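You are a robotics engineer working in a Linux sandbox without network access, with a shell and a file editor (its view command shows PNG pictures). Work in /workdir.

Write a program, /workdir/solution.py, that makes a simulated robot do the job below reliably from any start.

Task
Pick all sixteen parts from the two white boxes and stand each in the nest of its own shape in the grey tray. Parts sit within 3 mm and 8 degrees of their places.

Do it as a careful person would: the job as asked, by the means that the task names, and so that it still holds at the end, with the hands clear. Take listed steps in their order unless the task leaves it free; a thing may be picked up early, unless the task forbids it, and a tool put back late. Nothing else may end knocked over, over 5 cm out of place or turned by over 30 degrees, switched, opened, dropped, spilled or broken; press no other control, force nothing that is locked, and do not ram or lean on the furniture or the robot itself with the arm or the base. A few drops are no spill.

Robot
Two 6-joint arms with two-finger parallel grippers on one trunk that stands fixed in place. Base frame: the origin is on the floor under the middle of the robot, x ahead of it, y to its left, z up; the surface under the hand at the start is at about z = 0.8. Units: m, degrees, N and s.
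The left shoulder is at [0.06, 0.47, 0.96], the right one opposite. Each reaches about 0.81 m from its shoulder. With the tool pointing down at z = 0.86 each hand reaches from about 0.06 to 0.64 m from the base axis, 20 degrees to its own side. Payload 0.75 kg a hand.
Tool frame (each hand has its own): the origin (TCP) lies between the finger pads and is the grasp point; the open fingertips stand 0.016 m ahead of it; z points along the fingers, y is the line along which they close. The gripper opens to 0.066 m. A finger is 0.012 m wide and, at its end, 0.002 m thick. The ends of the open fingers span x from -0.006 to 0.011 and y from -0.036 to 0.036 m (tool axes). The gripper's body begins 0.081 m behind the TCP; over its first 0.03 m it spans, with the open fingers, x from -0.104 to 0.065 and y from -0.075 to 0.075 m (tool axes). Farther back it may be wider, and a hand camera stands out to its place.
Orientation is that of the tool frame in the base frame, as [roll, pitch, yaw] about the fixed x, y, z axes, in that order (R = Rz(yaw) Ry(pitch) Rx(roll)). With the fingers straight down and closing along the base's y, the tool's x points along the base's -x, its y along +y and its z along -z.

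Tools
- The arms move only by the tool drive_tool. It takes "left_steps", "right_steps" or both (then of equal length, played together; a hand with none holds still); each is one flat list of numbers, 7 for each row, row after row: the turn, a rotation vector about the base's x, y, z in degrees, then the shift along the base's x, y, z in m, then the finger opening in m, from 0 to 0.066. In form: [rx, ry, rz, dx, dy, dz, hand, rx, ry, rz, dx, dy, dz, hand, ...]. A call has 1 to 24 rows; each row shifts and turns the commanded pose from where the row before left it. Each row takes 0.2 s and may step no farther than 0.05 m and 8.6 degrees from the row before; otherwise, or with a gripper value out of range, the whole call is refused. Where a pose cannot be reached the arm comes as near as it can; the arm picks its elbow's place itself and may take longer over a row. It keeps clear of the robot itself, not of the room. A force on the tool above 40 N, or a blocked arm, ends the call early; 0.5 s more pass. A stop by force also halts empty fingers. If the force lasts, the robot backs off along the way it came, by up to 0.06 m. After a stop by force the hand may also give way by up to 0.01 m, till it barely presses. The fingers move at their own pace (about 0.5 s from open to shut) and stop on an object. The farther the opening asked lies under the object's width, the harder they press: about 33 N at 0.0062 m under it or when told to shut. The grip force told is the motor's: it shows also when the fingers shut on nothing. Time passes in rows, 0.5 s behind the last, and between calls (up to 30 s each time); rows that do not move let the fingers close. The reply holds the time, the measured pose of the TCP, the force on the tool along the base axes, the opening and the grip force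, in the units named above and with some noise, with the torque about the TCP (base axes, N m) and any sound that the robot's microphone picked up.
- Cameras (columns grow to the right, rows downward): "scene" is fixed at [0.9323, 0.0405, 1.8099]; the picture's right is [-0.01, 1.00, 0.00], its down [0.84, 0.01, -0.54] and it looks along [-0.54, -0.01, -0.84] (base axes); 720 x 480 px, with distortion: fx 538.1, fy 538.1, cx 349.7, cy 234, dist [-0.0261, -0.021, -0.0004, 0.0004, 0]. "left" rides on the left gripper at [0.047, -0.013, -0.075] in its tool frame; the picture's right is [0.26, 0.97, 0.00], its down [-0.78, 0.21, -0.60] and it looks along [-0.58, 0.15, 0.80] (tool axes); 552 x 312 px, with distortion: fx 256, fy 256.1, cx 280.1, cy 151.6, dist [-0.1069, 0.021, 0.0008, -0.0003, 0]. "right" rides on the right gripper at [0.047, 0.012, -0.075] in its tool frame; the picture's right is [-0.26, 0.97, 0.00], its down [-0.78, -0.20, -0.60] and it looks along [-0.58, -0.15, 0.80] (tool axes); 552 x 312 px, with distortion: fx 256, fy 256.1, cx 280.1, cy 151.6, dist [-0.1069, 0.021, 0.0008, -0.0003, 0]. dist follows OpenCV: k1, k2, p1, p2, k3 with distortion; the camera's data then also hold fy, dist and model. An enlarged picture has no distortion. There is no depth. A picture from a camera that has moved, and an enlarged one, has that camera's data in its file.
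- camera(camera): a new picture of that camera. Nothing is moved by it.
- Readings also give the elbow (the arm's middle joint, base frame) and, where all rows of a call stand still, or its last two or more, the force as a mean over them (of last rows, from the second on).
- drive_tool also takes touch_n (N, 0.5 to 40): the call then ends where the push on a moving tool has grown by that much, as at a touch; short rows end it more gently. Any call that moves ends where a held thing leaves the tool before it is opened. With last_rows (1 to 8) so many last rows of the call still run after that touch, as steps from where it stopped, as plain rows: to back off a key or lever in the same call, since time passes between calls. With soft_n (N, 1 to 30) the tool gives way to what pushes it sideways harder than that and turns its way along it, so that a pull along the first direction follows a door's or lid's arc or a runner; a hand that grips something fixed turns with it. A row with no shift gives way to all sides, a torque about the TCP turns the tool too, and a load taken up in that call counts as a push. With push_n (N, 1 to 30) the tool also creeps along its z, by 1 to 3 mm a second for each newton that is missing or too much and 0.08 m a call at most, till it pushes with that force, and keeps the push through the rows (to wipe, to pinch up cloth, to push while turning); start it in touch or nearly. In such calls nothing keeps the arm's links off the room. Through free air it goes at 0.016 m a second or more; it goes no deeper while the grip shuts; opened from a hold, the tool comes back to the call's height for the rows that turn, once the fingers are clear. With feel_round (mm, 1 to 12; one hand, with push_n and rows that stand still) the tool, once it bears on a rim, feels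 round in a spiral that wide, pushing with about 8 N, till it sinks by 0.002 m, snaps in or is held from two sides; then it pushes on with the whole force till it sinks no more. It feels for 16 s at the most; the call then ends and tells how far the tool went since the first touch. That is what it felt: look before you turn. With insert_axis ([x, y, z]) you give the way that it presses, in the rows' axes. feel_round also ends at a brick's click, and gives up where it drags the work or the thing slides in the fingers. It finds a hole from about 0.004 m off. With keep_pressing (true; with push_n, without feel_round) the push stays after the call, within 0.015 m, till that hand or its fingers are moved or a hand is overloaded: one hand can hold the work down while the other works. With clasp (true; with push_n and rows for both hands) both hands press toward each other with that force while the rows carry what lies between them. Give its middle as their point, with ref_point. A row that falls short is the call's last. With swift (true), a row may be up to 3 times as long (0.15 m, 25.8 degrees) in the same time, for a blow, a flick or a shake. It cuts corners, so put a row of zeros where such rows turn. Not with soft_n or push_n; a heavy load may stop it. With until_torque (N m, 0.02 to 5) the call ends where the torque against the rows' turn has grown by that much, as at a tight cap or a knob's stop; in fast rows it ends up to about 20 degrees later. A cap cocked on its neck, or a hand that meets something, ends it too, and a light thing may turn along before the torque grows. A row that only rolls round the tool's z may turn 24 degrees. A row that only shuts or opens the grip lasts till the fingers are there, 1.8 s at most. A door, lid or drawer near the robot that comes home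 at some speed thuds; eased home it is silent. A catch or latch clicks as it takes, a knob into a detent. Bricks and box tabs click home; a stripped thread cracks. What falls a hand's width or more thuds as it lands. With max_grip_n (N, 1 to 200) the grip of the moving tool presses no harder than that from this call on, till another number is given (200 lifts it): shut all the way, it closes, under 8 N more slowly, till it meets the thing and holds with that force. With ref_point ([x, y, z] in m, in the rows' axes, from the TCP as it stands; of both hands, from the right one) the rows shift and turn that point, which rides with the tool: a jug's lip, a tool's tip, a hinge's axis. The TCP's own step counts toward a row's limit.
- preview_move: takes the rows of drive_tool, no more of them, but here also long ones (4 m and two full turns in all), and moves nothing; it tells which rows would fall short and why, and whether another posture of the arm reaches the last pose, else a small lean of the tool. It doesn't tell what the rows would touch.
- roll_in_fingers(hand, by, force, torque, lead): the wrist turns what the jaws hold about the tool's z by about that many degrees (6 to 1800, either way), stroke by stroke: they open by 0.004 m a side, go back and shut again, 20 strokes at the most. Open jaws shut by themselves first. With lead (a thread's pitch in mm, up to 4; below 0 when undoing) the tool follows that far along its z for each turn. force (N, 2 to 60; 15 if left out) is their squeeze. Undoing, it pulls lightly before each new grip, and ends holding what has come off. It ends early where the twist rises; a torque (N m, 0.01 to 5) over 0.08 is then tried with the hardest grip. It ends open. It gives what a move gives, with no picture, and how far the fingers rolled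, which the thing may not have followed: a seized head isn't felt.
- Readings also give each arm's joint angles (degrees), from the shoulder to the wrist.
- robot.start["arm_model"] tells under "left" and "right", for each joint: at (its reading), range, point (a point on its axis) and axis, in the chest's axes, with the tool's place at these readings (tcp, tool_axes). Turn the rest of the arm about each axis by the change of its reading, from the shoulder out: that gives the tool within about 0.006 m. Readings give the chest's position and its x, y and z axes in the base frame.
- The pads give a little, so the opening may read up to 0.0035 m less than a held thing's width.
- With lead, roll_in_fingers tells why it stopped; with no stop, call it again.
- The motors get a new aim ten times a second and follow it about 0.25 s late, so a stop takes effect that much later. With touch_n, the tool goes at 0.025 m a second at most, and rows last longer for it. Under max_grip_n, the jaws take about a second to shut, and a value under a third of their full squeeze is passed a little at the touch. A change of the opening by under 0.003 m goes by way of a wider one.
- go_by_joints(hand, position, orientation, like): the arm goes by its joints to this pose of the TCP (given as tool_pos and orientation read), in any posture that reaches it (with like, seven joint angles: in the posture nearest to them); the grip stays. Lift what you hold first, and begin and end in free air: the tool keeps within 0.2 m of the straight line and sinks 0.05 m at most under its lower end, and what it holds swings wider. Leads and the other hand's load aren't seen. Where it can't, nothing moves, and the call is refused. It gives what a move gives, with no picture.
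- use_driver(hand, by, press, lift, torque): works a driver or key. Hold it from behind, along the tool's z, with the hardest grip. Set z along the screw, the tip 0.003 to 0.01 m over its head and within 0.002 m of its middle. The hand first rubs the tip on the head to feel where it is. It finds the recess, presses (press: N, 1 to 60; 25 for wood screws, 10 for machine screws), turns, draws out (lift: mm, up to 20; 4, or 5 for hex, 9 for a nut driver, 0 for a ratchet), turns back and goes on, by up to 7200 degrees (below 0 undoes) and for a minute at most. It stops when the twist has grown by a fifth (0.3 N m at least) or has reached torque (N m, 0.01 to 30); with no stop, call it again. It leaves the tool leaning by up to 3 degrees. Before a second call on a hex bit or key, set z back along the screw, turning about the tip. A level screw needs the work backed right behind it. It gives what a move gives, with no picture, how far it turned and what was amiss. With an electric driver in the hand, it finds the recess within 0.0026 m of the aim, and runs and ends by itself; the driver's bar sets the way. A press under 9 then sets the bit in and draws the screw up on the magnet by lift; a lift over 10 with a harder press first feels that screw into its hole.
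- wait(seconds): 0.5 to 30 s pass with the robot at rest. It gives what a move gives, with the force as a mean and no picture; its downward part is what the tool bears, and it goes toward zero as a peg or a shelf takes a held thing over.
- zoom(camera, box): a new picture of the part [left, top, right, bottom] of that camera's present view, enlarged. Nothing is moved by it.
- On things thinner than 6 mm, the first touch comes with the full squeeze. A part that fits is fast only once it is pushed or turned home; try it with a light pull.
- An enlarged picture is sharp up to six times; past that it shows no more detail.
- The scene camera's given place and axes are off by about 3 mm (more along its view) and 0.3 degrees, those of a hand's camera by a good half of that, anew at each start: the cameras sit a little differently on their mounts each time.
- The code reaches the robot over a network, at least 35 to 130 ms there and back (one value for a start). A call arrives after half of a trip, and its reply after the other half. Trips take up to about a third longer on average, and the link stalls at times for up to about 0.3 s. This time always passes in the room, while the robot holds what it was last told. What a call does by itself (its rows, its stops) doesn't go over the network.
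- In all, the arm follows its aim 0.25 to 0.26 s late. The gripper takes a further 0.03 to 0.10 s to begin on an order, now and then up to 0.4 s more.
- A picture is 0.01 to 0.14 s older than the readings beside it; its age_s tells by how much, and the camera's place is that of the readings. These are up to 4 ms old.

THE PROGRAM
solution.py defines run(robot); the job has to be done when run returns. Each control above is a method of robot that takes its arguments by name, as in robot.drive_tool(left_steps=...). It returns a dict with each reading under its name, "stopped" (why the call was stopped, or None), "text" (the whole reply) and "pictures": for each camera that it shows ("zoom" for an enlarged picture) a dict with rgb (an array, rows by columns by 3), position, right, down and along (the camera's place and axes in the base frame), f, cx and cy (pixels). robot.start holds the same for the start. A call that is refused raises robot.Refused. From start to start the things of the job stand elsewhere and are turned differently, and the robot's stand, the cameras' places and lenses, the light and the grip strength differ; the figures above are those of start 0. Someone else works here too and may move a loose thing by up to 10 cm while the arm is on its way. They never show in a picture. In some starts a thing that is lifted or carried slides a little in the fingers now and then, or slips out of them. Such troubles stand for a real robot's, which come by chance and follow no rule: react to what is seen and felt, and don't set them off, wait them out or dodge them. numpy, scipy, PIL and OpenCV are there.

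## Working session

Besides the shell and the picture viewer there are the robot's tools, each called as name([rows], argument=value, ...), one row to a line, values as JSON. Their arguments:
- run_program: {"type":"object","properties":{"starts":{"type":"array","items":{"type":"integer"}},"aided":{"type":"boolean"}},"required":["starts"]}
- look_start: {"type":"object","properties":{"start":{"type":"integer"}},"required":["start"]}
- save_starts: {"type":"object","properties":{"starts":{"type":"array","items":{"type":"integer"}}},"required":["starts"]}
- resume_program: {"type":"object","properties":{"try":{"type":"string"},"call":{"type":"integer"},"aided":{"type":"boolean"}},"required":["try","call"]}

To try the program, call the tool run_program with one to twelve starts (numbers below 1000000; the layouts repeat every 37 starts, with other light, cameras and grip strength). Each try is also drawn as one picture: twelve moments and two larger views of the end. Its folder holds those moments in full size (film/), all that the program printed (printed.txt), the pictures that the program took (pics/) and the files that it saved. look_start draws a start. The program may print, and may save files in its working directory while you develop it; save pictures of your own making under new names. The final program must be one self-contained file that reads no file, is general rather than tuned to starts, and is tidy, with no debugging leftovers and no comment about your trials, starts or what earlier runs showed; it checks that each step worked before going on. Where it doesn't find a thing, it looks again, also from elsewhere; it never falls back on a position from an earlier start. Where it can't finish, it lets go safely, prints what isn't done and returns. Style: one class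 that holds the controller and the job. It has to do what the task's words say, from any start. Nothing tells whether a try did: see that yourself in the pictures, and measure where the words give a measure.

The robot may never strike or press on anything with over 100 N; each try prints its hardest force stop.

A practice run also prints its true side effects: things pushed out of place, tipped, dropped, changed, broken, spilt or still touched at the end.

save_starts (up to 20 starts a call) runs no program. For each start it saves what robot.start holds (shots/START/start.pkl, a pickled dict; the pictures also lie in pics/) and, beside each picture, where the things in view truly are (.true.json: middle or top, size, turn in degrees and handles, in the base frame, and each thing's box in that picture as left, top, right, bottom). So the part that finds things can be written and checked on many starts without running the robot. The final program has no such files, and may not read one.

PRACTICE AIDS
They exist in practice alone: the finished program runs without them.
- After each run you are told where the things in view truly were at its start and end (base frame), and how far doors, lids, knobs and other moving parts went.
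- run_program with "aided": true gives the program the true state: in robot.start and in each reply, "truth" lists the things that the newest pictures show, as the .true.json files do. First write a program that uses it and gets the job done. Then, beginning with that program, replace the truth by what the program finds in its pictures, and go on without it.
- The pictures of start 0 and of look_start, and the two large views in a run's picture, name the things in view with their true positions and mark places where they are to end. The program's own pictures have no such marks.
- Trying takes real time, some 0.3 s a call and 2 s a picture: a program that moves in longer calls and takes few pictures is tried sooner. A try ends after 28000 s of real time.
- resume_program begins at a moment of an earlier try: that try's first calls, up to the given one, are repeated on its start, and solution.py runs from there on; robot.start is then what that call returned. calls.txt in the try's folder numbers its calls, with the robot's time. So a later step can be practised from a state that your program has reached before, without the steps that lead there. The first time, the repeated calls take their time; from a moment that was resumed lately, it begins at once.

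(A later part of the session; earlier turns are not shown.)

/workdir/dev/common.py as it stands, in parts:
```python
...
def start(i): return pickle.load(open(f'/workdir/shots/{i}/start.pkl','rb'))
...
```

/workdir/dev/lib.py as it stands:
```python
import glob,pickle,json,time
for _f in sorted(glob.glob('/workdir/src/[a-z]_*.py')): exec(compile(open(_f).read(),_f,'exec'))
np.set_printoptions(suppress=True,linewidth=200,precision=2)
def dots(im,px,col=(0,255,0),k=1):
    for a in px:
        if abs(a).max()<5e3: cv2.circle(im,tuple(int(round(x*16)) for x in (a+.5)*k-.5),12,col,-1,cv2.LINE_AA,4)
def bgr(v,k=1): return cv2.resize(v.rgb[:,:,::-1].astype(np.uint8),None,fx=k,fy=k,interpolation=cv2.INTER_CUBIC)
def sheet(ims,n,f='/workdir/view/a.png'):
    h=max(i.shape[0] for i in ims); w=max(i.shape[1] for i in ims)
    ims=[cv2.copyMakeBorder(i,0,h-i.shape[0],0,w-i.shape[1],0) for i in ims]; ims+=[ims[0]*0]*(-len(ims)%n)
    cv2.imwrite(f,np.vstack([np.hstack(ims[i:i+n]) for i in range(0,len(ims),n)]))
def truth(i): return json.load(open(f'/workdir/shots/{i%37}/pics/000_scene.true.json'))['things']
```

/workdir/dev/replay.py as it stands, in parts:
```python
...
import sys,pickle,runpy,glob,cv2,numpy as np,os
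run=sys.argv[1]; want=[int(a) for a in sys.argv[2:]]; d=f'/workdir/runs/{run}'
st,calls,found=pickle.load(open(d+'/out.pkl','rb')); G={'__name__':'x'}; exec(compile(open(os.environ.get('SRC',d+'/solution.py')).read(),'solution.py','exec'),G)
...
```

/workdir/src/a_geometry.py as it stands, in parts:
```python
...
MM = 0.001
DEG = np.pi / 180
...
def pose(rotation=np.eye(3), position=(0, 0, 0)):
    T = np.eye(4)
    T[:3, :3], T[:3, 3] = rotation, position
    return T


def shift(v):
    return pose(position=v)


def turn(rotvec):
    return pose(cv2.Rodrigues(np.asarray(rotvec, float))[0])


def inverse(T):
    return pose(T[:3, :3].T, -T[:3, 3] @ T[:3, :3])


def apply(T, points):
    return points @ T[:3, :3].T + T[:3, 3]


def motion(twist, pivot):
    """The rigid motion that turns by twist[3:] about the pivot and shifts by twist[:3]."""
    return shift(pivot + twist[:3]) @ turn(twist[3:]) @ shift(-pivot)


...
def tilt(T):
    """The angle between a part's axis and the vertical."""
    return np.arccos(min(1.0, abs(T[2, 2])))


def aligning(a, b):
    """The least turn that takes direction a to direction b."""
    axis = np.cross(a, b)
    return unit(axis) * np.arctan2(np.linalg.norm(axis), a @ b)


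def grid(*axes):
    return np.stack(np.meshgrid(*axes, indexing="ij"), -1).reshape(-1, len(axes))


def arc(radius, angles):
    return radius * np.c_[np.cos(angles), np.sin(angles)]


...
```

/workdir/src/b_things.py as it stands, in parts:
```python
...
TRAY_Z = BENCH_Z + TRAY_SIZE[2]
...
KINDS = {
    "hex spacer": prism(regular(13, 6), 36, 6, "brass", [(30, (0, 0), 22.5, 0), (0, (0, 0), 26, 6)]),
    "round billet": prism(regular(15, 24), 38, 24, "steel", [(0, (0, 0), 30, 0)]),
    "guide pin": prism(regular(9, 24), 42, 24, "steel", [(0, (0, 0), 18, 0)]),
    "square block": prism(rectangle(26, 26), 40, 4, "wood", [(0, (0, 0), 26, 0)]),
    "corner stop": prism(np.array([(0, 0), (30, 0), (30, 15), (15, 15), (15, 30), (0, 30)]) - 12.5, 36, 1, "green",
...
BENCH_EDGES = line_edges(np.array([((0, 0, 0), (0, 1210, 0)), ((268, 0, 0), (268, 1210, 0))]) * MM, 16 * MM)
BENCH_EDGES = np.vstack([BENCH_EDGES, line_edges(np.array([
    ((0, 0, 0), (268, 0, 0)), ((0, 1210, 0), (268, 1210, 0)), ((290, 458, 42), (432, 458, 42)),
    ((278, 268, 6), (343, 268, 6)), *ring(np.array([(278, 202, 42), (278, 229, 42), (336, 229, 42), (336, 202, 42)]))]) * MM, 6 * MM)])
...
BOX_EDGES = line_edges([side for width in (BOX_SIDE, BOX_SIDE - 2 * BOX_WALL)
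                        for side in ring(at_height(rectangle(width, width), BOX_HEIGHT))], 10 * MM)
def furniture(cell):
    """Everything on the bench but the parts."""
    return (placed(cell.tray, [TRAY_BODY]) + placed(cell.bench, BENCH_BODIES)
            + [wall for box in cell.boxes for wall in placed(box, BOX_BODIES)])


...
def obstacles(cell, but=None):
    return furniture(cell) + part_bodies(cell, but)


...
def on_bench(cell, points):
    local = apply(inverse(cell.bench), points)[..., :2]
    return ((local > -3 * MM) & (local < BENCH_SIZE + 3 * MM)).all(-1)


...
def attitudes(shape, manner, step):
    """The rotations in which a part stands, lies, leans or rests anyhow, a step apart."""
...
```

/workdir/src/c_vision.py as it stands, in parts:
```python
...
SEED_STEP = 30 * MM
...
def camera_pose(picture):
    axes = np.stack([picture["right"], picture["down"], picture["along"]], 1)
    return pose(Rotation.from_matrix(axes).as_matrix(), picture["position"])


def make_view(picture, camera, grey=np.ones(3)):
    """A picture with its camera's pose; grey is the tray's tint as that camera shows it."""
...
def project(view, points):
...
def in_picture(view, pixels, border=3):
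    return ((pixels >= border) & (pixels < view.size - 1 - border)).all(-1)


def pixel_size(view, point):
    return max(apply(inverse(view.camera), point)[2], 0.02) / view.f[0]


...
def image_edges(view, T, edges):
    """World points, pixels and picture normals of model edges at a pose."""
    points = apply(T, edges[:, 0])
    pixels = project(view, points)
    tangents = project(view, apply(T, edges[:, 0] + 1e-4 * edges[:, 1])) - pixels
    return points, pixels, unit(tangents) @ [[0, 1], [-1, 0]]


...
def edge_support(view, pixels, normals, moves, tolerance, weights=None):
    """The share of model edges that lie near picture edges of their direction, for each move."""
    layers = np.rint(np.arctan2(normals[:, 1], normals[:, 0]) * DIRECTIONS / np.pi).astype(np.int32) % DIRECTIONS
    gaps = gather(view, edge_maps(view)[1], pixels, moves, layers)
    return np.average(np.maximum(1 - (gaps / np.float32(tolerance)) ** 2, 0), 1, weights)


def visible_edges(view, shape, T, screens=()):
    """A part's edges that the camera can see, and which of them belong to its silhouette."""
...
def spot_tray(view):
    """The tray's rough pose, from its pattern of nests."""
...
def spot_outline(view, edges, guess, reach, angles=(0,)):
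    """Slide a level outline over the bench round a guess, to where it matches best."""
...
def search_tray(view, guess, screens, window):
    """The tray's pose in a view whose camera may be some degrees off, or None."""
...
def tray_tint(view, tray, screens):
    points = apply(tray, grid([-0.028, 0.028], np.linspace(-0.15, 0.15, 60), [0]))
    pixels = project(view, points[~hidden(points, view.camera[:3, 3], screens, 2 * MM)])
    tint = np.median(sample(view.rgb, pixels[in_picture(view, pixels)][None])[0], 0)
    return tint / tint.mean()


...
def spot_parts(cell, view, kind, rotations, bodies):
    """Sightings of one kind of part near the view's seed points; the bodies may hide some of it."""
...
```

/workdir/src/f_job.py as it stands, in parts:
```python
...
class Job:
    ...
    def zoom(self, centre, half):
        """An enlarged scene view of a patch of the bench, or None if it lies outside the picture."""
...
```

View /workdir/start0/pics/000_scene.png

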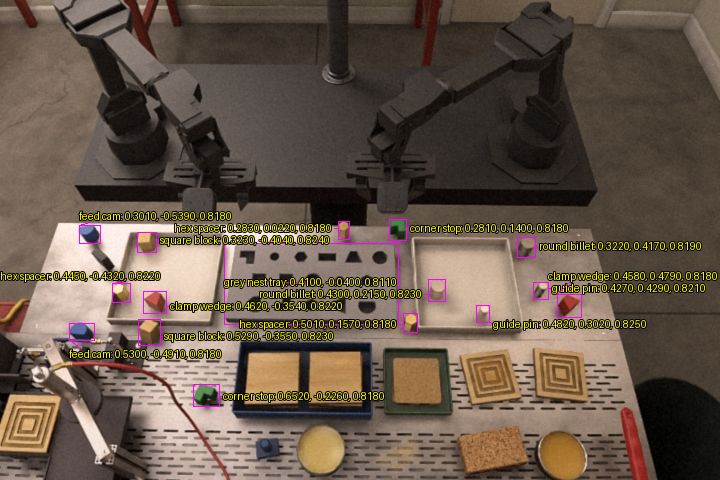

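```bash
cd /workdir && nproc && free -g && ls runs/013_start7 runs/013_start7/pics | head -30; for s in 0 2 3 7 8 9; do echo == $s; grep -E "FAIL|SURVEY|END" runs/013_start$s/log.txt | cut -c1-260; done; cat dev/t15.py dev/stats.py dev/rim.py
```

```text
2
               total        used        free      shared  buff/cache   available
Mem:               3           0           3           0           0           3
Swap:              0           0           0
runs/013_start7:
calls.txt
film
film.png
log.txt
out.pkl
pics
printed.txt
solution.py

runs/013_start7/pics:
000_left.json
000_left.png
000_right.json
000_right.png
000_scene.json
000_scene.png
004_scene.json
004_scene.png
005_zoom.json
005_zoom.png
006_zoom.json
006_zoom.png
007_zoom.json
007_zoom.png
008_zoom.json
008_zoom.png
009_zoom.json
009_zoom.png
010_zoom.json
== 0
[16 6s c73] SURVEY tray [413.2 -32.2] filled 0 clamp 466,-346 t0 s93; pushe 372,-480 t0 s90; feed  538,-482 t0 s90; clamp 458,490 t0 s90; feed  302,-530 t0 s89; corne 280,150 t0 s87; hex s 503,166 t0 s86; guide 428,438 t0 s84; squar 533,-346 t19 s84; corne 652
[416 584s c98] FAIL insert the feed cam is not seen standing in its nest 
[426 588s c99] FAIL survey the tray was not found 
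[435 588s c99] FAIL survey the tray was not found 
[444 588s c100] FAIL survey the tray was not found 
[444 588s c100] END
== 2
[16 7s c74] SURVEY tray [509.4  61.1] filled 0 corne 499,-427 t0 s97; feed  645,-140 t0 s96; squar 600,-423 t0 s95; clamp 532,442 t0 s95; corne 463,554 t0 s95; hex s 697,-142 t0 s93; feed  454,-325 t0 s93; clamp 365,-54 t0 s93; squar 425,-396 t0 s91; round 389
[197 322s c85] FAIL see_load the hex spacer is not in the fingers 
[198 323s c85] FAIL steer the left arm was stopped (stopped in row 2 (left hand): the held thing left the tool; the commanded pose is now the measured one) 
[214 329s c122] SURVEY tray [509.3  61.1] filled 9 squar 600,-423 t0 s95; corne 463,554 t0 s95; feed  645,-140 t0 s95; hex s 697,-142 t0 s93; feed  454,-325 t0 s92; pushe 379,-279 t0 s84; guide 842,-31 t88 s79 MISSING []
[299 454s c125] FAIL insert the feed cam did not go into its nest 
[323 472s c161] SURVEY tray [509.4  61.1] filled 10 corne 463,554 t0 s95; feed  645,-140 t0 s95; feed  446,-311 t0 s94; hex s 697,-142 t0 s94; pushe 379,-279 t0 s84; guide 842,-31 t88 s75 MISSING []
[400 595s c164] FAIL steer the left arm cannot reach far enough 
[400 595s c164] FAIL steer the left arm cannot reach far enough 
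[400 595s c164] FAIL steer the left arm cannot reach far enough 
[400 595s c164] FAIL steer the left arm cannot reach far enough 
[400 595s c164] FAIL steer the left arm cannot reach far enough 
[400 595s c164] END
== 3
[16 6s c46] SURVEY tray [477.    0.2] filled 0 clamp 390,-487 t0 s95; squar 411,-286 t0 s92; clamp 340,163 t0 s91; corne 533,496 t0 s91; corne 455,-338 t0 s91; feed  725,-237 t0 s90; pushe 351,-163 t0 s89; hex s 406,248 t0 s88; feed  695,-170 t0 s88; hex s 512
[334 495s c65] FAIL insert the corner stop is not seen standing in its nest 
[349 500s c81] SURVEY tray [477.    0.3] filled 13 feed  725,-237 t0 s89; feed  695,-170 t0 s89; squar 782,303 t39 s68 MISSING []
[351 524s c83] FAIL see_part the feed cam is not where it was seen 0
[366 530s c101] SURVEY tray [476.9  -0.1] filled 13 feed  725,-237 t0 s89; feed  695,-170 t0 s88; squar 767,373 t88 s70 MISSING []
[368 555s c103] FAIL see_part the feed cam is not where it was seen 0
[383 561s c118] SURVEY tray [476.9   0.7] filled 13 feed  695,-170 t0 s90; squar 780,304 t90 s73; feed  799,-52 t86 s62 MISSING []
[385 581s c119] FAIL see_part the feed cam is not where it was seen 0
[386 586s c119] END
== 7
[16 7s c39] SURVEY tray [466.2 -58.1] filled 0 hex s 539,-401 t0 s93; corne 396,-418 t0 s93; feed  324,-177 t0 s93; clamp 514,276 t0 s92; corne 516,333 t0 s91; clamp 394,-299 t0 s91; pushe 494,-538 t0 s90; feed  329,-327 t0 s90; round 557,435 t0 s89; hex s 322
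[459 695s c65] FAIL survey the tray was not found 
[468 695s c66] FAIL survey the tray was not found 
[477 695s c67] FAIL survey the tray was not found 
[477 695s c67] END
== 8
[16 6s c40] SURVEY tray [422.4  31.7] filled 0 feed  293,1 t0 s95; clamp 347,-470 t0 s94; feed  418,-378 t0 s93; squar 327,-365 t0 s92; corne 488,-465 t0 s91; clamp 390,465 t0 s90; pushe 486,-223 t0 s87; hex s 348,-297 t0 s86; hex s 388,311 t0 s84; squar 276,-
[346 484s c59] FAIL insert the square block is not seen standing in its nest 
[361 488s c65] SURVEY tray [422.4  31.7] filled 13 feed  418,-378 t0 s93; corne 488,-465 t0 s91; clamp 390,465 t0 s90 MISSING []
[497 667s c71] FAIL survey the tray was not found 
[506 667s c72] FAIL survey the tray was not found 
[515 667s c73] FAIL survey the tray was not found 
[515 667s c73] END
== 9
[16 7s c116] SURVEY tray [473.6  52. ] filled 0 corne 458,545 t0 s93; clamp 331,-23 t0 s93; feed  477,-425 t0 s92; feed  523,-230 t0 s90; clamp 333,-296 t0 s90; squar 463,-165 t0 s89; corne 518,-180 t0 s89; pushe 345,-104 t0 s89; hex s 374,-441 t0 s85; hex s 5
[310 480s c145] FAIL see_part the guide pin is not where it was seen 36
[326 486s c154] SURVEY tray [473.7  51.9] filled 12 feed  523,-230 t0 s93; squar 463,-165 t0 s90; squar 658,-144 t0 s80; guide 321,393 t0 s74 MISSING []
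[477 703s c161] FAIL survey the tray was not found 
[486 703s c162] FAIL survey the tray was not found 
[495 703s c162] FAIL survey the tray was not found 
[495 703s c162] END
# planner test on true layouts
from lib import *
import sys
def cell_of(i):
    tr=truth(i); t=tr[0]; T=shift(np.r_[t['centre'][:2],TRAY_Z])@turn(Z*(t['yaw']+90)*DEG)
    s=pickle.load(open(f'shots/{i}/start.pkl','rb')); v=make_view(s['pictures']['scene'],camera_pose(s['pictures']['scene']))
    B=spot_outline(v,BENCH_EDGES,shift(np.r_[T[:2,3]-[.16,.59],.8]),.12); B=shift(np.r_[np.round((B[:2,3]-[.26,-.63])/.05)*.05+[.26,-.63],.8])
    bx=[spot_outline(v,BOX_EDGES,B@shift([.15,y,0]),.015) for y in(.28,.905)]
    P=[Record(kind=t['name'],shape=KINDS[t['name']],pose=shift(t['centre'])@turn(Z*t['yaw']*DEG)@turn(Y*t['tilt']*DEG)) for t in tr if t['name'] in KINDS]
    return s,Record(tray=T,bench=B,boxes=bx,parts=P,filled=set(),failures=[],phantoms=[])
if __name__=='__main__':
  for i in map(int,sys.argv[1:]):
    s,cell=cell_of(i); arms=[make_arm('left',1,s),make_arm('right',-1,s)]; t0=time.time(); out=[]
    for k in range(40):
        m=plan_next(cell,arms)
        if not m: break
        L=[round(tilt(e.pose@m.grip.pose)/DEG) for e in(m.start,m.end)]
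        out.append(m.arm.name[0]+(f"[{m.part.kind[:4]}>{m.nest} {m.grip.cost:.0f}+{m.start.cost:.0f}+{m.end.cost:.0f} {L[0]}/{L[1]}]" if m.cost>14 or m.nest is None else f'{m.cost:.0f}'))
        if m.nest is None: m.part.pose=m.end.pose
        else: cell.filled.add(m.nest); cell.parts=[p for p in cell.parts if p is not m.part]
    print(i,*out,'LEFT' if cell.parts else '',*[p.kind for p in cell.parts],f'{time.time()-t0:.0f}s',flush=True)
import sys,glob,re,numpy as np
np.set_printoptions(suppress=True,linewidth=200,precision=1)
L=[l for f in sorted(glob.glob(f'/workdir/runs/{sys.argv[1]}_start*/log.txt')) for l in open(f)]
def vecs(l): return [np.array(x.replace(',',' ').split(),float) for x in re.findall(r'\[([-\d. ,e+]+)\]',l.split('] ',1)[1])]
for k in('travel','steer','part','load','tray'):
    V=np.array([vecs(l)[0] for l in L if f'   {k} ' in l]); print(k,len(V),'med',np.median(V,0),'p68',np.percentile(abs(V),68,0),'p98',np.percentile(abs(V),98,0))
kind=None; S={}; n=[]; P=[]
for i,l in enumerate(L):
    if 'MOVE' in l: kind=l.split('MOVE ')[1].split()[1]; n.append(0)
    m=re.search(r'   (part|load) (\d+)',l)
    if m: S.setdefault((m[1],kind),[]).append(int(m[2]))
    if ' miss ' in l: n[-1]+=1
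    if 'PRESS' in l and ' miss ' in L[i-1]: P.append(vecs(l)[0][2])
print({k[0][0]+k[1]:np.percentile(v,[0,10,50]).astype(int).tolist() for k,v in sorted(S.items())}); print('looks',np.bincount(n),'presses',len(P),'on rim',(np.array(P)>-4.5).sum())
import glob,re,numpy as np,sys
def vecs(l): return [np.array(x.replace(',',' ').split(),float) for x in re.findall(r'\[([-\d. ,e+]+)\]',l.split('] ',1)[1])]
ok=[]
for f in sorted(glob.glob(f'/workdir/runs/{sys.argv[1]}_start*/log.txt')):
    L=open(f).readlines()
    for i,l in enumerate(L):
        if 'MOVE' in l: kind=l.split('MOVE ')[1].split()[1]+re.search(r'lean \[\d+, (\d+)',l)[1]
        if 'PRESS' in l and ' miss ' in L[i-1]:
            v,F=vecs(l); m=vecs(L[i-1])[1]
            if v[2]>-4.5: print(f.split('/')[-2][9:],l.split()[0],kind,m[:3],v[:3],F[2])
            else: ok.append(np.r_[v[2],F[2]])
print(np.percentile(ok,[0,10,50,90,100],axis=0).T)
```

```bash
cd /workdir && dev/L 013_start7 440 460; ls runs/013_start7/pics/*.png | tail -12; python3 - <<'E'
import cv2,glob,os,numpy as np
ims=[]
for s in (7,8,9,0):
    f=sorted(glob.glob(f'runs/013_start{s}/pics/*zoom.png'),key=lambda f:int(os.path.basename(f).split('_')[0]))[-2]
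    im=cv2.imread(f); print(f,im.shape); ims.append(im)
h=max(i.shape[0] for i in ims); w=max(i.shape[1] for i in ims)
ims=[cv2.copyMakeBorder(i,0,h-i.shape[0],0,w-i.shape[1],0) for i in ims]
cv2.imwrite('view/a.png',np.vstack([np.hstack(ims[:2]),np.hstack(ims[2:])]))
E
```

```text
[440 load 91 [ 0.2 -0.1 -0.2 0.2 0.1 -0. ] w 23.80
[440 tray 29 0.81 [-0.8 -1.3 0. -0. ] miss [ 2.2 1.3 5. 0.2 -0.2 -0. ]
[441 steer [-0.3 0.5 -1.8 0.2 0.2 -0.1]
[442 load 89 [ 0.1 -0.1 -0.2 0.1 0.2 -0.5] w 23.80
[442 tray 28 0.89 [ 0.7 0.4 -0. -0.1] miss [-1.3 0.5 2.4 0.4 0.5 0.4]
[443 steer [-0.4 -0.1 -2.4 0. 0.2 0. ]
[444 load 87 [ 0. 0.1 0. 0.1 -0.2 1. ] w 23.80
[444 tray 23 0.83 [ 0.2 -0.1 0. 0. ] miss [-0.5 -0. 1.6 -0.1 -0.2 -0.9]
[445 PRESS [ 0. -0.7 -8. -0.3 -0.5 -0.9] F [0.9, -0.9, 0.6]
[446 PRESS [ 0.3 -0.7 -13.8 -0.3 -0.5 -1.1] F [1.2, -0.8, 0.9]
[448 steer [-0.3 0.6 -2.2 0.1 0.3 0.2]
[449 tray 43 0.83 [-0.6 0.8 -0.1 -0. ] 
[449 seated 15 feed cam True 87 [ 0.8 -1. -0.1]
[450 travel [-1.3 -0.6 2.5 -0.2 -0.8 -0.4]
[459 FAIL survey the tray was not found 
runs/013_start7/pics/511_scene.png
runs/013_start7/pics/512_zoom.png
runs/013_start7/pics/513_zoom.png
runs/013_start7/pics/514_scene.png
runs/013_start7/pics/515_zoom.png
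runs/013_start7/pics/516_zoom.png
runs/013_start7/pics/517_scene.png
runs/013_start7/pics/518_zoom.png
runs/013_start7/pics/519_zoom.png
runs/013_start7/pics/520_scene.png
runs/013_start7/pics/521_zoom.png
runs/013_start7/pics/522_zoom.png
runs/013_start7/pics/521_zoom.png (482, 720, 3)
runs/013_start8/pics/557_zoom.png (482, 720, 3)
runs/013_start9/pics/539_zoom.png (482, 720, 3)
runs/013_start0/pics/484_zoom.png (482, 720, 3)
```

View /workdir/view/a.png

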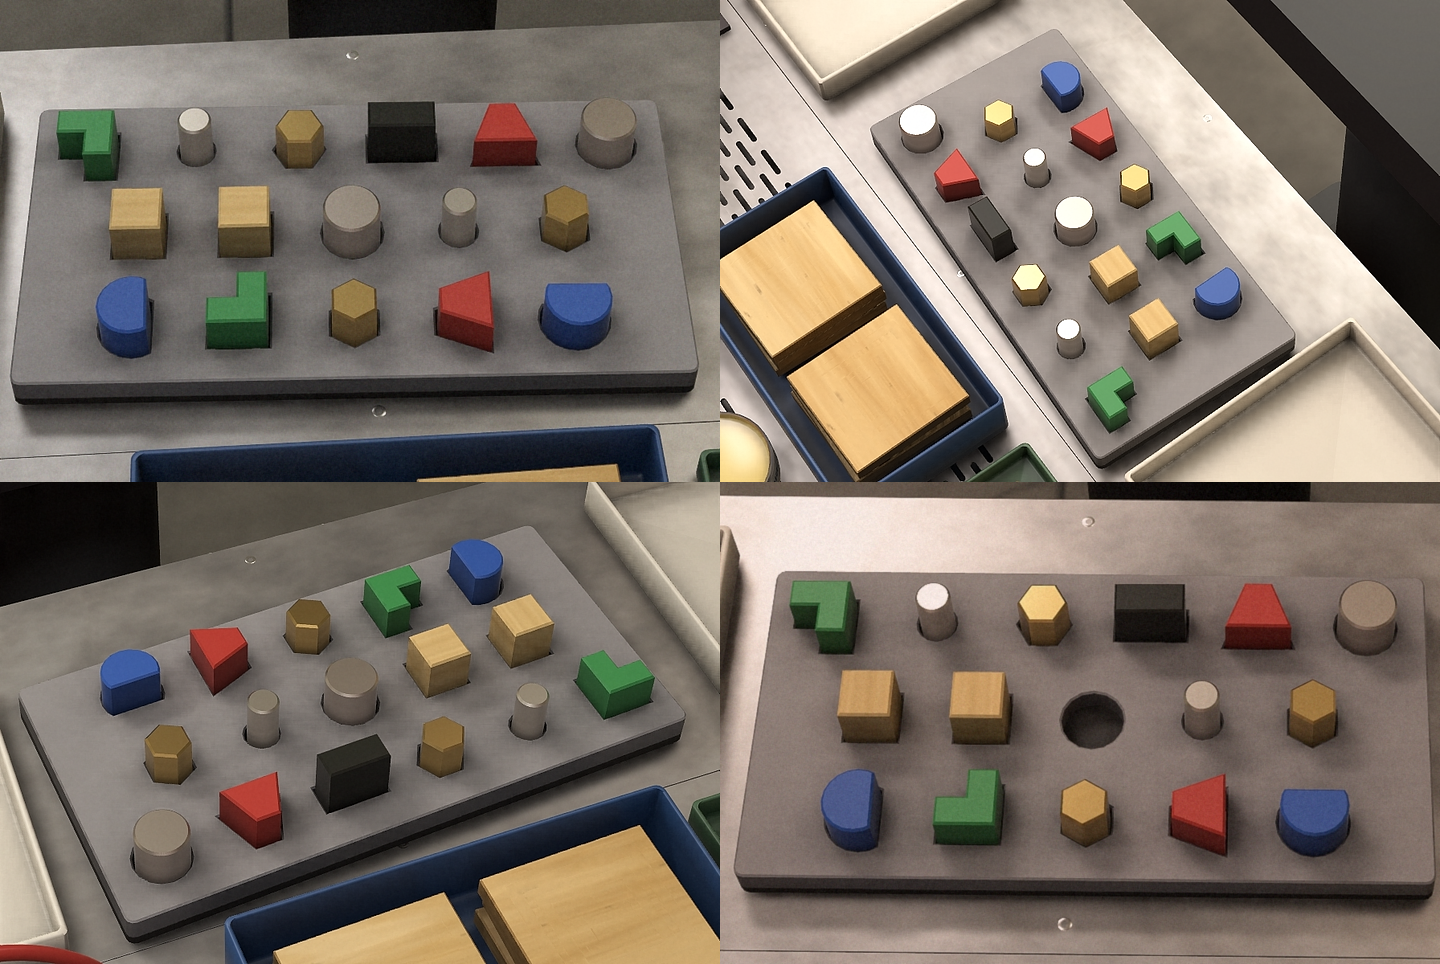

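```bash
cd /workdir && python3 dev/stats.py 013; python3 - <<'E'
import pickle
s=pickle.load(open('/workdir/shots/0/start.pkl','rb'))
print([(j['range']) for j in s['arm_model']['left']['joints']] if 'joints' in s['arm_model']['left'] else s['arm_model']['left'])
st,calls,found=pickle.load(open('/workdir/runs/013_start7/out.pkl','rb'))
print([(c[0]) for c in calls[:18]]); print(calls[4][2].keys(), calls[4][2]['pictures']['zoom'].keys()); print(calls[2][2]['truth'][:2])
E
ls runs/008_start1 runs/008_start1/pics | head -50 | tr '\n' ' '; cat dev/t14.py | head -40
```

```text
travel 368 med [-0.2 -0.1  0.5  0.  -0.1  0. ] p68 [1.2 1.  1.9 0.2 0.4 0.2] p98 [2.5 2.5 5.1 0.6 0.9 0.5]
steer 728 med [ 0.1  0.  -0.4  0.   0.1  0. ] p68 [0.7 0.7 1.7 0.2 0.2 0.2] p98 [1.8 1.7 4.5 0.5 0.5 0.4]
part 228 med [0.1 0.  0.  0.  0.  0. ] p68 [0.8 0.6 0.2 0.  0.  0.3] p98 [3.8 2.3 0.6 0.1 0.  1.8]
load 490 med [0. 0. 0. 0. 0. 0.] p68 [0.2 0.1 0.2 0.1 0.2 0.2] p98 [0.9 1.  0.6 0.4 1.4 1.9]
tray 454 med [0. 0. 0. 0.] p68 [0.3 0.3 0.1 0. ] p98 [1.1 1.2 0.3 0.1]
{'lclamp': [64, 85, 90], 'lcorner': [62, 84, 88], 'lfeed': [70, 82, 88], 'lguide': [64, 69, 77], 'lhex': [70, 77, 86], 'lpusher': [81, 82, 88], 'lround': [70, 77, 81], 'lsquare': [80, 86, 89], 'pclamp': [87, 88, 91], 'pcorner': [57, 79, 89], 'pfeed': [57, 87, 90], 'pguide': [55, 59, 73], 'phex': [69, 80, 86], 'ppusher': [69, 79, 85], 'pround': [64, 72, 78], 'psquare': [59, 76, 86]}
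looks [20  1 34 20 12  4  3  5  3  1  3  0  1  0  0  0  0  0  0  1  0  0  0  0  1] presses 113 on rim 26
{'at': [52.79, 20.43, 0.0, 70.39, 0.16, 90.09, 52.47], 'range': [[-175.0, 175.0], [-104.0, 70.0], [0.0, 0.0], [2.0, 178.0], [-175.0, 175.0], [-105.0, 126.0], [-175.0, 175.0]], 'point': [[0.06, 0.47, -0.0481], [0.06, 0.47, 0.0], [0.06, 0.47, 0.0], [0.1571, 0.3421, 0.2603], [0.278, 0.1829, 0.2575], [0.3385, 0.1032, 0.256], [0.3372, 0.1044, 0.1513]], 'axis': [[0.0, 0.0, -1.0], [0.7965, 0.6047, 0.0], [0.0, 0.0, 0.0], [0.7965, 0.6047, 0.0], [-0.6046, 0.7964, 0.0144], [0.7964, 0.6047, -0.0027], [0.0118, -0.0111, 0.9999]], 'slides': [False, False, False, False, False, False, False], 'tcp': [0.3362, 0.1054, 0.0563], 'tool_axes': [[-0.9999, 0.0049, 0.0111], [0.005, 0.9999, 0.011], [-0.011, 0.0111, -0.9999]]}
['drive_tool', 'drive_tool', 'camera', 'zoom', 'zoom', 'zoom', 'zoom', 'zoom', 'zoom', 'zoom', 'zoom', 'zoom', 'zoom', 'zoom', 'zoom', 'zoom', 'drive_tool', 'camera']
dict_keys(['stopped', 'text', '3.00 times; it has an f, cx and cy of its own', 'truth', 'pictures']) dict_keys(['position', 'right', 'down', 'along', 'f', 'cx', 'cy', 'age_s'])
[{'name': 'grey nest tray', 'centre': [0.468, -0.058, 0.811], 'size': [0.344, 0.176, 0.022], 'yaw': -92.0, 'tilt': 0, 'foot_top_z': [0.8, 0.822]}, {'name': 'hex spacer', 'centre': [0.541, -0.401, 0.822], 'size': [0.026, 0.023, 0.036], 'yaw': 28.0, 'tilt': 0, 'foot_top_z': [0.804, 0.84]}]
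runs/008_start1: calls.txt film film.png out.pkl pics printed.txt solution.py  runs/008_start1/pics: 000_left.json 000_left.png 000_right.json 000_right.png 000_scene.json 000_scene.png 002_zoom.json 002_zoom.png 003_zoom.json 003_zoom.png 004_zoom.json 004_zoom.png 005_zoom.json 005_zoom.png 006_zoom.json 006_zoom.png 007_zoom.json 007_zoom.png 008_zoom.json 008_zoom.png 009_zoom.json 009_zoom.png 010_zoom.json 010_zoom.png 011_zoom.json 011_zoom.png 012_zoom.json 012_zoom.png 013_zoom.json 013_zoom.png 014_zoom.json 014_zoom.png 015_scene.json 015_scene.png 016_right.json 016_right.png from lib import *
st,o=pickle.load(open('runs/005_start14/out.pkl','rb'))
ims=[]
for h,cmd,r,c in o[::max(1,len(o)//4)][:4]:
    arm=make_arm(h,1 if h=='left' else -1,st); v=make_view(c['pictures'][h],arm.mount); im=(255*(bgr(v)/255.)**.6).astype(np.uint8)
    P=apply(arm.mount,grid(np.arange(-1.2,1.2,.02),np.arange(-.7,.7,.02),[1])*.2); dots(im,project(v,P[hidden(P,arm.mount[:3,3],fingers(r[h+'_width']))])); ims.append(im)
s,o,pics=pickle.load(open('runs/007_start7/out.pkl','rb'))
for r,z,c in pics[-2:]:
    h='left'; arm=make_arm(h,1,s); v=make_view(c['pictures'][h],arm.mount); im=(255*(bgr(v)/255.)**.6).astype(np.uint8)
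    P=apply(arm.mount,grid(np.arange(-1.2,1.2,.02),np.arange(-.7,.7,.02),[1])*.2); dots(im,project(v,P[hidden(P,arm.mount[:3,3],fingers(r[h+'_width']))])); ims.append(im)
sheet(ims,2)
```

```bash
cd /workdir && wc -l src/*.py solution.py && cat dev/t13.py | head -40; cat dev/exp_survey.py | tail -40; python3 - <<'E'
import pickle
o=pickle.load(open('/workdir/runs/008_start1/out.pkl','rb'))
def show(x,d=0):
    if isinstance(x,dict): return {k:show(v,d+1) for k,v in list(x.items())[:8]} if d<2 else 'dict'+str(list(x)[:5])
    if isinstance(x,(list,tuple)): return [len(x)]+[show(v,d+1) for v in x[:3]] if d<2 else f'list{len(x)}'
    return type(x).__name__
print(show(o)); c=pickle.load(open('/workdir/dev/scenecal.pkl','rb')); print(show(c))
E
```

```text
   151 src/a_geometry.py
   189 src/b_things.py
   377 src/c_vision.py
   136 src/d_arm.py
   194 src/e_plan.py
   353 src/f_job.py
  1478 solution.py
  2878 total
from lib import *
import sys
cal=pickle.load(open('dev/scenecal.pkl','rb'))
ims=[]
for s in map(int,sys.argv[2:]):
    st,o,m,full,_=pickle.load(open(f'runs/008_start{s}/out.pkl','rb'))
    C,T=cal[s]; t0=time.time()
    v=make_view(full['pictures']['scene'],C)
    g=np.median(sample(v.rgb,project(v,apply(T,grid([-.028,.028],np.linspace(-.15,.15,30),[0])))[None])[0],0); g/=g.mean()
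    sb,B=spot_outline(v,BENCH_EDGES,shift(np.r_[T[:2,3]-[.16,.59],.8]),.15)
    bx=[spot_outline(v,BOX_EDGES,B@shift([.145,y,0]),.06,np.arange(-8,9,2)*DEG) for y in(.28,.905)]
    cell=Record(tray=T,bench=B,boxes=[b for _,b in bx]); F=furniture(cell)
    found=[]
    for c,z in o:
        if not z: continue
        v=make_view(z['pictures']['zoom'],C,g); seeds=grid(np.arange(-.12,.121,.03)+c[0],np.arange(-.09,.091,.03)+c[1],[.822]); b=apply(inverse(B),seeds)
        seeds=seeds[(b[:,0]>-.01)&(b[:,1]>0)&(b[:,1]<1.21)&((b[:,0]<.295)|((b[:,0]<.45)&(b[:,1]<.47)&(b[:,1]>.12)))]
        if len(seeds)==0: continue
        for k in KINDS:
            for f in spot_parts(cell,v,k,seeds,attitudes(KINDS[k],'standing',15*DEG),F): f.view=v; found.append(f)
    found.sort(key=lambda f:-f.score); kept=[]
    for f in found:
        if all(np.linalg.norm((f.pose-k.pose)[:3,3])>.018 for k in kept): kept.append(f)
    for k in KINDS:
        tr=[t for t in truth(s) if t['name']==k]; n=len(tr) or 1
        for i,f in enumerate([f for f in kept if f.kind==k][:n+1]):
            d=min([np.linalg.norm(f.pose[:2,3]-t['centre'][:2]) for t in tr]+[1]); ok=d<.008 or (k=='pusher head' and i==0)
            if (ok and f.score<.73) or (not ok and f.score>.6):
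                v=f.view; im=(255*(bgr(v,1)/255.)**.7).astype(np.uint8); dots(im,image_edges(v,f.pose,visible_edges(v,f.shape,f.pose)[0])[1][::2],(0,255,0) if ok else (0,0,255))
                im=cv2.getRectSubPix(im,(170,170),tuple(map(float,project(v,f.pose[:3,3])))); cv2.putText(im,f'{s} {k[:5]} {f.score:.2f}',(2,12),0,.45,(255,0,255),1); ims.append(im)
sheet(ims,8,f'view/{sys.argv[1]}.png')
    for i,(k,d) in enumerate([('z',[0,0,0]),('y',[0.05955,0,0.3]),('y',[0,0,0.2]),('z',[0,0,0.1]),('y',[0,0,0.07]),('z',[0,0,0.1298])]):
        ax.append(-sg*R[:,2] if k=='z' else R[:,1]); pt.append(p)
        R=R@(rz(-sg*q[i]) if k=='z' else ry(q[i])); p=p+R@d
    if jac:
        ax=np.array(ax);pt=np.array(pt); return p,R,np.vstack([np.cross(ax,p-pt).T,ax.T])
    return p,R
def ik(h,p,R,q):
    q=np.array(q)
    for _ in range(20):
        a,b,Jm=fk(h,q,True); q=q+np.linalg.solve(Jm,np.r_[p-a,Rot.from_matrix(R@b.T).as_rotvec()])
    return q
def readq(h,r):
    return ik(h,np.array(r[h+'_tool_pos']),Rot.from_euler('xyz',r[h+'_orientation'],degrees=True).as_matrix(),np.radians(r[h+'_joint angles'])[[0,1,3,4,5,6]])
import pickle
def run(robot):
    H=('left','right')
    Q={h:readq(h,robot.start) for h in H}
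    def go(T,w=0.066):
        n=max(int(np.abs(T[h]-Q[h]).max()/np.radians(4))+1 for h in T); rows={}
        for h in T:
            P=[fk(h,Q[h]+(T[h]-Q[h])*i/n) for i in range(n+1)]
            rows[h]=[[*Rot.from_matrix(b[1]@a[1].T).as_rotvec(degrees=True),*(b[0]-a[0]),w] for a,b in zip(P,P[1:])]
        for i in range(0,n,24):
            r=robot.drive_tool(**{h+'_steps':[float(x) for x in np.ravel(rows[h][i:i+24])] for h in T})
        Q.update(T); return r
    r=go({h:np.radians([0,-36,125,0,91,0]) for h in H})
    sc=robot.start['pictures']['scene']; t=np.array([x for x in robot.start['truth'] if 'tray' in x['name']][0]['centre'])
    def zoom(lo,hi):
        c=np.array([[x,y,z] for x in(lo[0],hi[0]) for y in(lo[1],hi[1]) for z in(lo[2],hi[2])])-sc['position']
        u=np.clip(sc['cx']+sc['f']*(c@sc['right'])/(c@sc['along']),0,720); v=np.clip(sc['cy']+sc['f']*(c@sc['down'])/(c@sc['along']),0,480)
        if np.ptp(u)<20 or np.ptp(v)<20: return None
        return robot.zoom(camera='scene',box=[u.min(),v.min(),u.max(),v.max()])
    out=[]
    for x in(-0.08,0.17):
        for y in np.arange(-2.5,3)*0.21:
            if x>0 and y>0.4: pass
            c=t+[x,y,0]; out.append((c,zoom(c-[.155,.135,.011],c+[.155,.135,.035])))
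    m=zoom(t+[.05,-.6,0],t+[.33,-.15,.22])
    full=robot.camera(camera='scene')
    pickle.dump((robot.start,out,m,full,robot.camera(camera='right')),open('out.pkl','wb'))
[5, {'stopped': 'NoneType', 'text': 'str', 'time_s': 'float', 'left_tool_pos': 'list3', 'left_orientation': 'list3', 'left_ft_force': 'list3', 'left_wrist_torque': 'list3', 'left_width': 'float'}, [12, 'list2', 'list2', 'list2'], {'stopped': 'NoneType', 'text': 'str', '2.27 times; it has an f, cx and cy of its own': 'str', 'truth': 'list16', 'pictures': "dict['zoom']"}]
{37: [2, 'ndarray', 'ndarray'], 1: [2, 'ndarray', 'ndarray'], 4: [2, 'ndarray', 'ndarray'], 5: [2, 'ndarray', 'ndarray'], 6: [2, 'ndarray', 'ndarray'], 9: [2, 'ndarray', 'ndarray'], 12: [2, 'ndarray', 'ndarray'], 20: [2, 'ndarray', 'ndarray']}
```

```bash
cd /workdir && cat > dev/sv.py <<'E'
"""offline survey cases: case('008_start1') or case('013_start2', k) -> cell, views"""
from lib import *
import os,re
cv2.setNumThreads(1)
def calls_of(run):
    d=f'/workdir/runs/{run}'; st,calls,found=pickle.load(open(d+'/out.pkl','rb'))
    files=iter(sorted([f for f in glob.glob(d+'/pics/*.png') if not os.path.basename(f).startswith('000')],key=lambda f:int(os.path.basename(f).split('_')[0])))
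    for n,k,r in calls:
        for p in r['pictures'].values(): p['file']=next(files)
    return st,calls,found
def loaded(p): return {**p,'rgb':cv2.imread(p['file'])[:,:,::-1].copy()}
def seeds_of(cell,v,c):
    s=np.r_[c[:2],TRAY_Z]+SEED_STEP*grid(range(-4,5),range(-3,4),[0]); s=s[in_picture(v,project(v,s))&on_bench(cell,s)]; v.seeds=s; return len(s)
def case(run):
    s=int(run.split('start')[1])
    if run.startswith('008'):
        st,o,m,full,_=pickle.load(open(f'/workdir/runs/{run}/out.pkl','rb')); C,T=pickle.load(open('/workdir/dev/scenecal.pkl','rb'))[s]
        v=make_view(full['pictures']['scene'],C); g=tray_tint(v,T,[]); tiles=[(c,z['pictures']['zoom']) for c,z in o if z]
    else:
        st,calls,_=calls_of(run); i=[c[0] for c in calls].index('camera'); C=camera_pose(st['pictures']['scene'])
        v=make_view(loaded(calls[i][2]['pictures']['scene']),C); z=make_view(loaded(calls[i+1][2]['pictures']['zoom']),C)
        tray=search_tray(z,spot_tray(v),[],24); level=motion(np.r_[0,0,0,aligning(tray[:3,2],Z)],C[:3,3]); K=shift(Z*(TRAY_Z-(level@tray)[2,3]))@level
        C=v.camera=z.camera=K@C; T=K@tray; g=tray_tint(z,T,[]); tiles=[]
        for n,k,r in calls[i+2:]:
            if n!='zoom': break
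            b=np.array(k['box']); u=((b[:2]+b[2:])/2-v.centre)/v.f; d=C[:3,:3]@np.r_[u,1]; tiles.append((C[:3,3]+d*(TRAY_Z-C[2,3])/d[2],loaded(r['pictures']['zoom'])))
    B=spot_outline(v,BENCH_EDGES,shift(np.r_[T[:2,3]-[.16,.59],.8]),.15)
    cell=Record(tray=T,bench=B,boxes=[spot_outline(v,BOX_EDGES,B@shift([.15,y,0]),.05,np.arange(-8,9,2)*DEG) for y in(.28,.905)],parts=[],filled=set(),failures=[],phantoms=[])
    views=[]
    for c,p in tiles:
        w=make_view(p,C,g)
        if seeds_of(cell,w,c): views.append(w)
    return cell,views,truth(s)
RUNS=[f'008_start{s}' for s in (1,4,5,6,9,12,20,23,28,31,35,37)]+[f'013_start{s}' for s in (0,2,3,7,8,9)]
E
cat > dev/t18.py <<'E'
# gather true and false sightings of the ambiguous kinds
from sv import *
import sys
for run in RUNS[int(sys.argv[1])::2]:
    t0=time.time(); cell,views,tr=case(run); out=[]
    off=cell.tray[:2,3]-tr[0]['centre'][:2]
    for v in views: v.seeds=v.seeds[apply(inverse(cell.bench),v.seeds)[:,0]<.47]
    for kind in ('guide pin','round billet','square block','hex spacer','pusher head'):
        for manner in ('standing','lying'):
            if manner=='lying': cell.parts=[Record(kind=t['name'],shape=KINDS[t['name']],pose=shift(np.r_[off,0]+t['centre'])@turn(Z*t['yaw']*DEG)) for t in tr if t['name'] in KINDS and t['tilt']<30]
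            else: cell.parts=[]
            for i,v in enumerate(views):
                if len(v.seeds):
                    for p in spot_parts(cell,v,kind,attitudes(KINDS[kind],manner,15*DEG),obstacles(cell)):
                        d,t=min([(np.linalg.norm(p.pose[:2,3]-off-t['centre'][:2]),t['name']) for t in tr[1:]])
                        if p.score>.5: out.append(dict(kind=kind,manner=manner,view=i,pose=p.pose,score=p.score,evidence=p.evidence,d=d,near=t))
    pickle.dump(out,open(f'/tmp/sight_{run}.pkl','wb')); print(run,len(out),round(time.time()-t0),flush=True)
E
cd dev; (python3 t18.py 0 > /tmp/a0.txt 2>&1 & python3 t18.py 1 > /tmp/a1.txt 2>&1; wait); cat /tmp/a0.txt /tmp/a1.txt
```

```text
008_start1 144 64
008_start5 127 58
008_start9 121 60
008_start20 133 60
008_start28 149 70
008_start35 115 55
013_start0 101 58
013_start3 173 74
013_start8 146 47
008_start4 156 55
008_start6 127 58
008_start12 126 55
008_start23 116 66
008_start31 166 74
008_start37 173 59
013_start2 195 70
013_start7 128 67
013_start9 161 54
```

```bash
cd /workdir/dev && cat > t19.py <<'E'
from sv import *
rows=[]
for run in RUNS:
    cell,views,tr=case(run); S=pickle.load(open(f'/tmp/sight_{run}.pkl','rb')); S.sort(key=lambda s:-s['score']); kept=[]
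    black=[s for s in S if s['kind']=='pusher head'][0]
    for s in S:
        if any(k['kind']==s['kind'] and np.linalg.norm((k['pose']-s['pose'])[:3,3])<.018 for k in kept): continue
        kept.append(s); v=views[s['view']]; sh=KINDS[s['kind']]; T=s['pose']
        db=np.linalg.norm((black['pose']-T)[:3,3])
        lab='T' if (s['d']<.008 and s['near']==s['kind']) or s is black else ('O' if s['d']<.018 or db<.018 else 'F')
        F=furniture(cell); edges,sil=visible_edges(v,sh,T,F); _,px,n=image_edges(v,T,edges); size=pixel_size(v,T[:3,3])
        spots=px@[1,1j]*size; w=(0.5+0.5*sil)/np.maximum(1-abs(spots-spots[:,None])/(3*MM),0).sum(1)
        z=np.zeros((1,2)); sup=edge_support(v,px,n,z,2.2,w)[0]
        dirs=min(edge_support(v,px,n,z,2.2,w*(n@d)**4+1e-9)[0] for d in arc(1,np.arange(6)*np.pi/6))
        ring_=edge_support(v,px,n,arc(6*MM/size,np.arange(24)*np.pi/12),2.2,w)
        im=(255*(bgr(v,1)/255.)**.7).astype(np.uint8); dots(im,px[::2],(0,255,0) if lab=='T' else (0,0,255)); im=cv2.getRectSubPix(im,(150,150),tuple(map(float,project(v,T[:3,3]))))
        rows.append(dict(run=run,kind=s['kind'],lab=lab,tilt=tilt(T)/DEG,score=s['score'],sup=sup,dirs=dirs,mx=ring_.max(),mean=ring_.mean(),b=apply(inverse(cell.bench),T[:3,3])[:2],im=im,ev=s['evidence']))
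pickle.dump(rows,open('/tmp/rows.pkl','wb'))
E
python3 t19.py; cat > t20.py <<'E'
from lib import *
R=pickle.load(open('/tmp/rows.pkl','rb'))
fs={'score':lambda r:r['score'],'dirs':lambda r:r['score']-.5*(r['sup']-r['dirs']),'mx':lambda r:r['score']-.5*r['mx'],'mean':lambda r:r['score']-r['mean'],'mean.5':lambda r:r['score']-.5*r['mean'],'all':lambda r:r['score']-.5*r['mean']-.5*(r['sup']-r['dirs'])}
for k in ('guide pin','round billet','square block','hex spacer','pusher head'):
    for n,f in fs.items():
        T=np.sort([f(r) for r in R if r['kind']==k and r['lab']=='T']); 
        g=lambda c:np.sort([f(r) for r in R if r['kind']==k and r['lab']=='F' and c(r)])[::-1][:6]
        print(k[:6],n.ljust(6),'T',T[:5],np.median(T).round(2),'Fstand',g(lambda r:r['tilt']<5),'Fother',g(lambda r:r['tilt']>=5))
ims=[]
for r in sorted([r for r in R if r['lab']=='F'],key=lambda r:-r['score'])[:27]+sorted([r for r in R if r['lab']=='T'],key=lambda r:r['score'])[:18]:
    im=r['im']; cv2.putText(im,f"{r['run'][9:]} {r['kind'][:4]} {r['score']:.2f}",(2,12),0,.42,(255,0,255),1); cv2.putText(im,f"{r['b'][0]*1e3:.0f},{r['b'][1]*1e3:.0f} t{r['tilt']:.0f}",(2,146),0,.42,(255,0,255),1); ims.append(im)
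sheet(ims,9)
E
python3 t20.py
```

```text
Traceback (most recent call last):
  File "/workdir/dev/t19.py", line 13, in <module>
    z=np.zeros((1,2)); sup=edge_support(v,px,n,z,2.2,w)[0]
                           ~~~~~~~~~~~~^^^^^^^^^^^^^^^^
  File "/workdir/src/c_vision.py", line 157, in edge_support
    return np.average(np.maximum(1 - (gaps / np.float32(tolerance)) ** 2, 0), 1, weights)
           ~~~~~~~~~~^^^^^^^^^^^^^^^^^^^^^^^^^^^^^^^^^^^^^^^^^^^^^^^^^^^^^^^^^^^^^^^^^^^^
ZeroDivisionError: Weights sum to zero, can't be normalized
Traceback (most recent call last):
  File "/workdir/dev/t20.py", line 2, in <module>
    R=pickle.load(open('/tmp/rows.pkl','rb'))
                  ~~~~^^^^^^^^^^^^^^^^^^^^^^
FileNotFoundError: [Errno 2] No such file or directory: '/tmp/rows.pkl'
```

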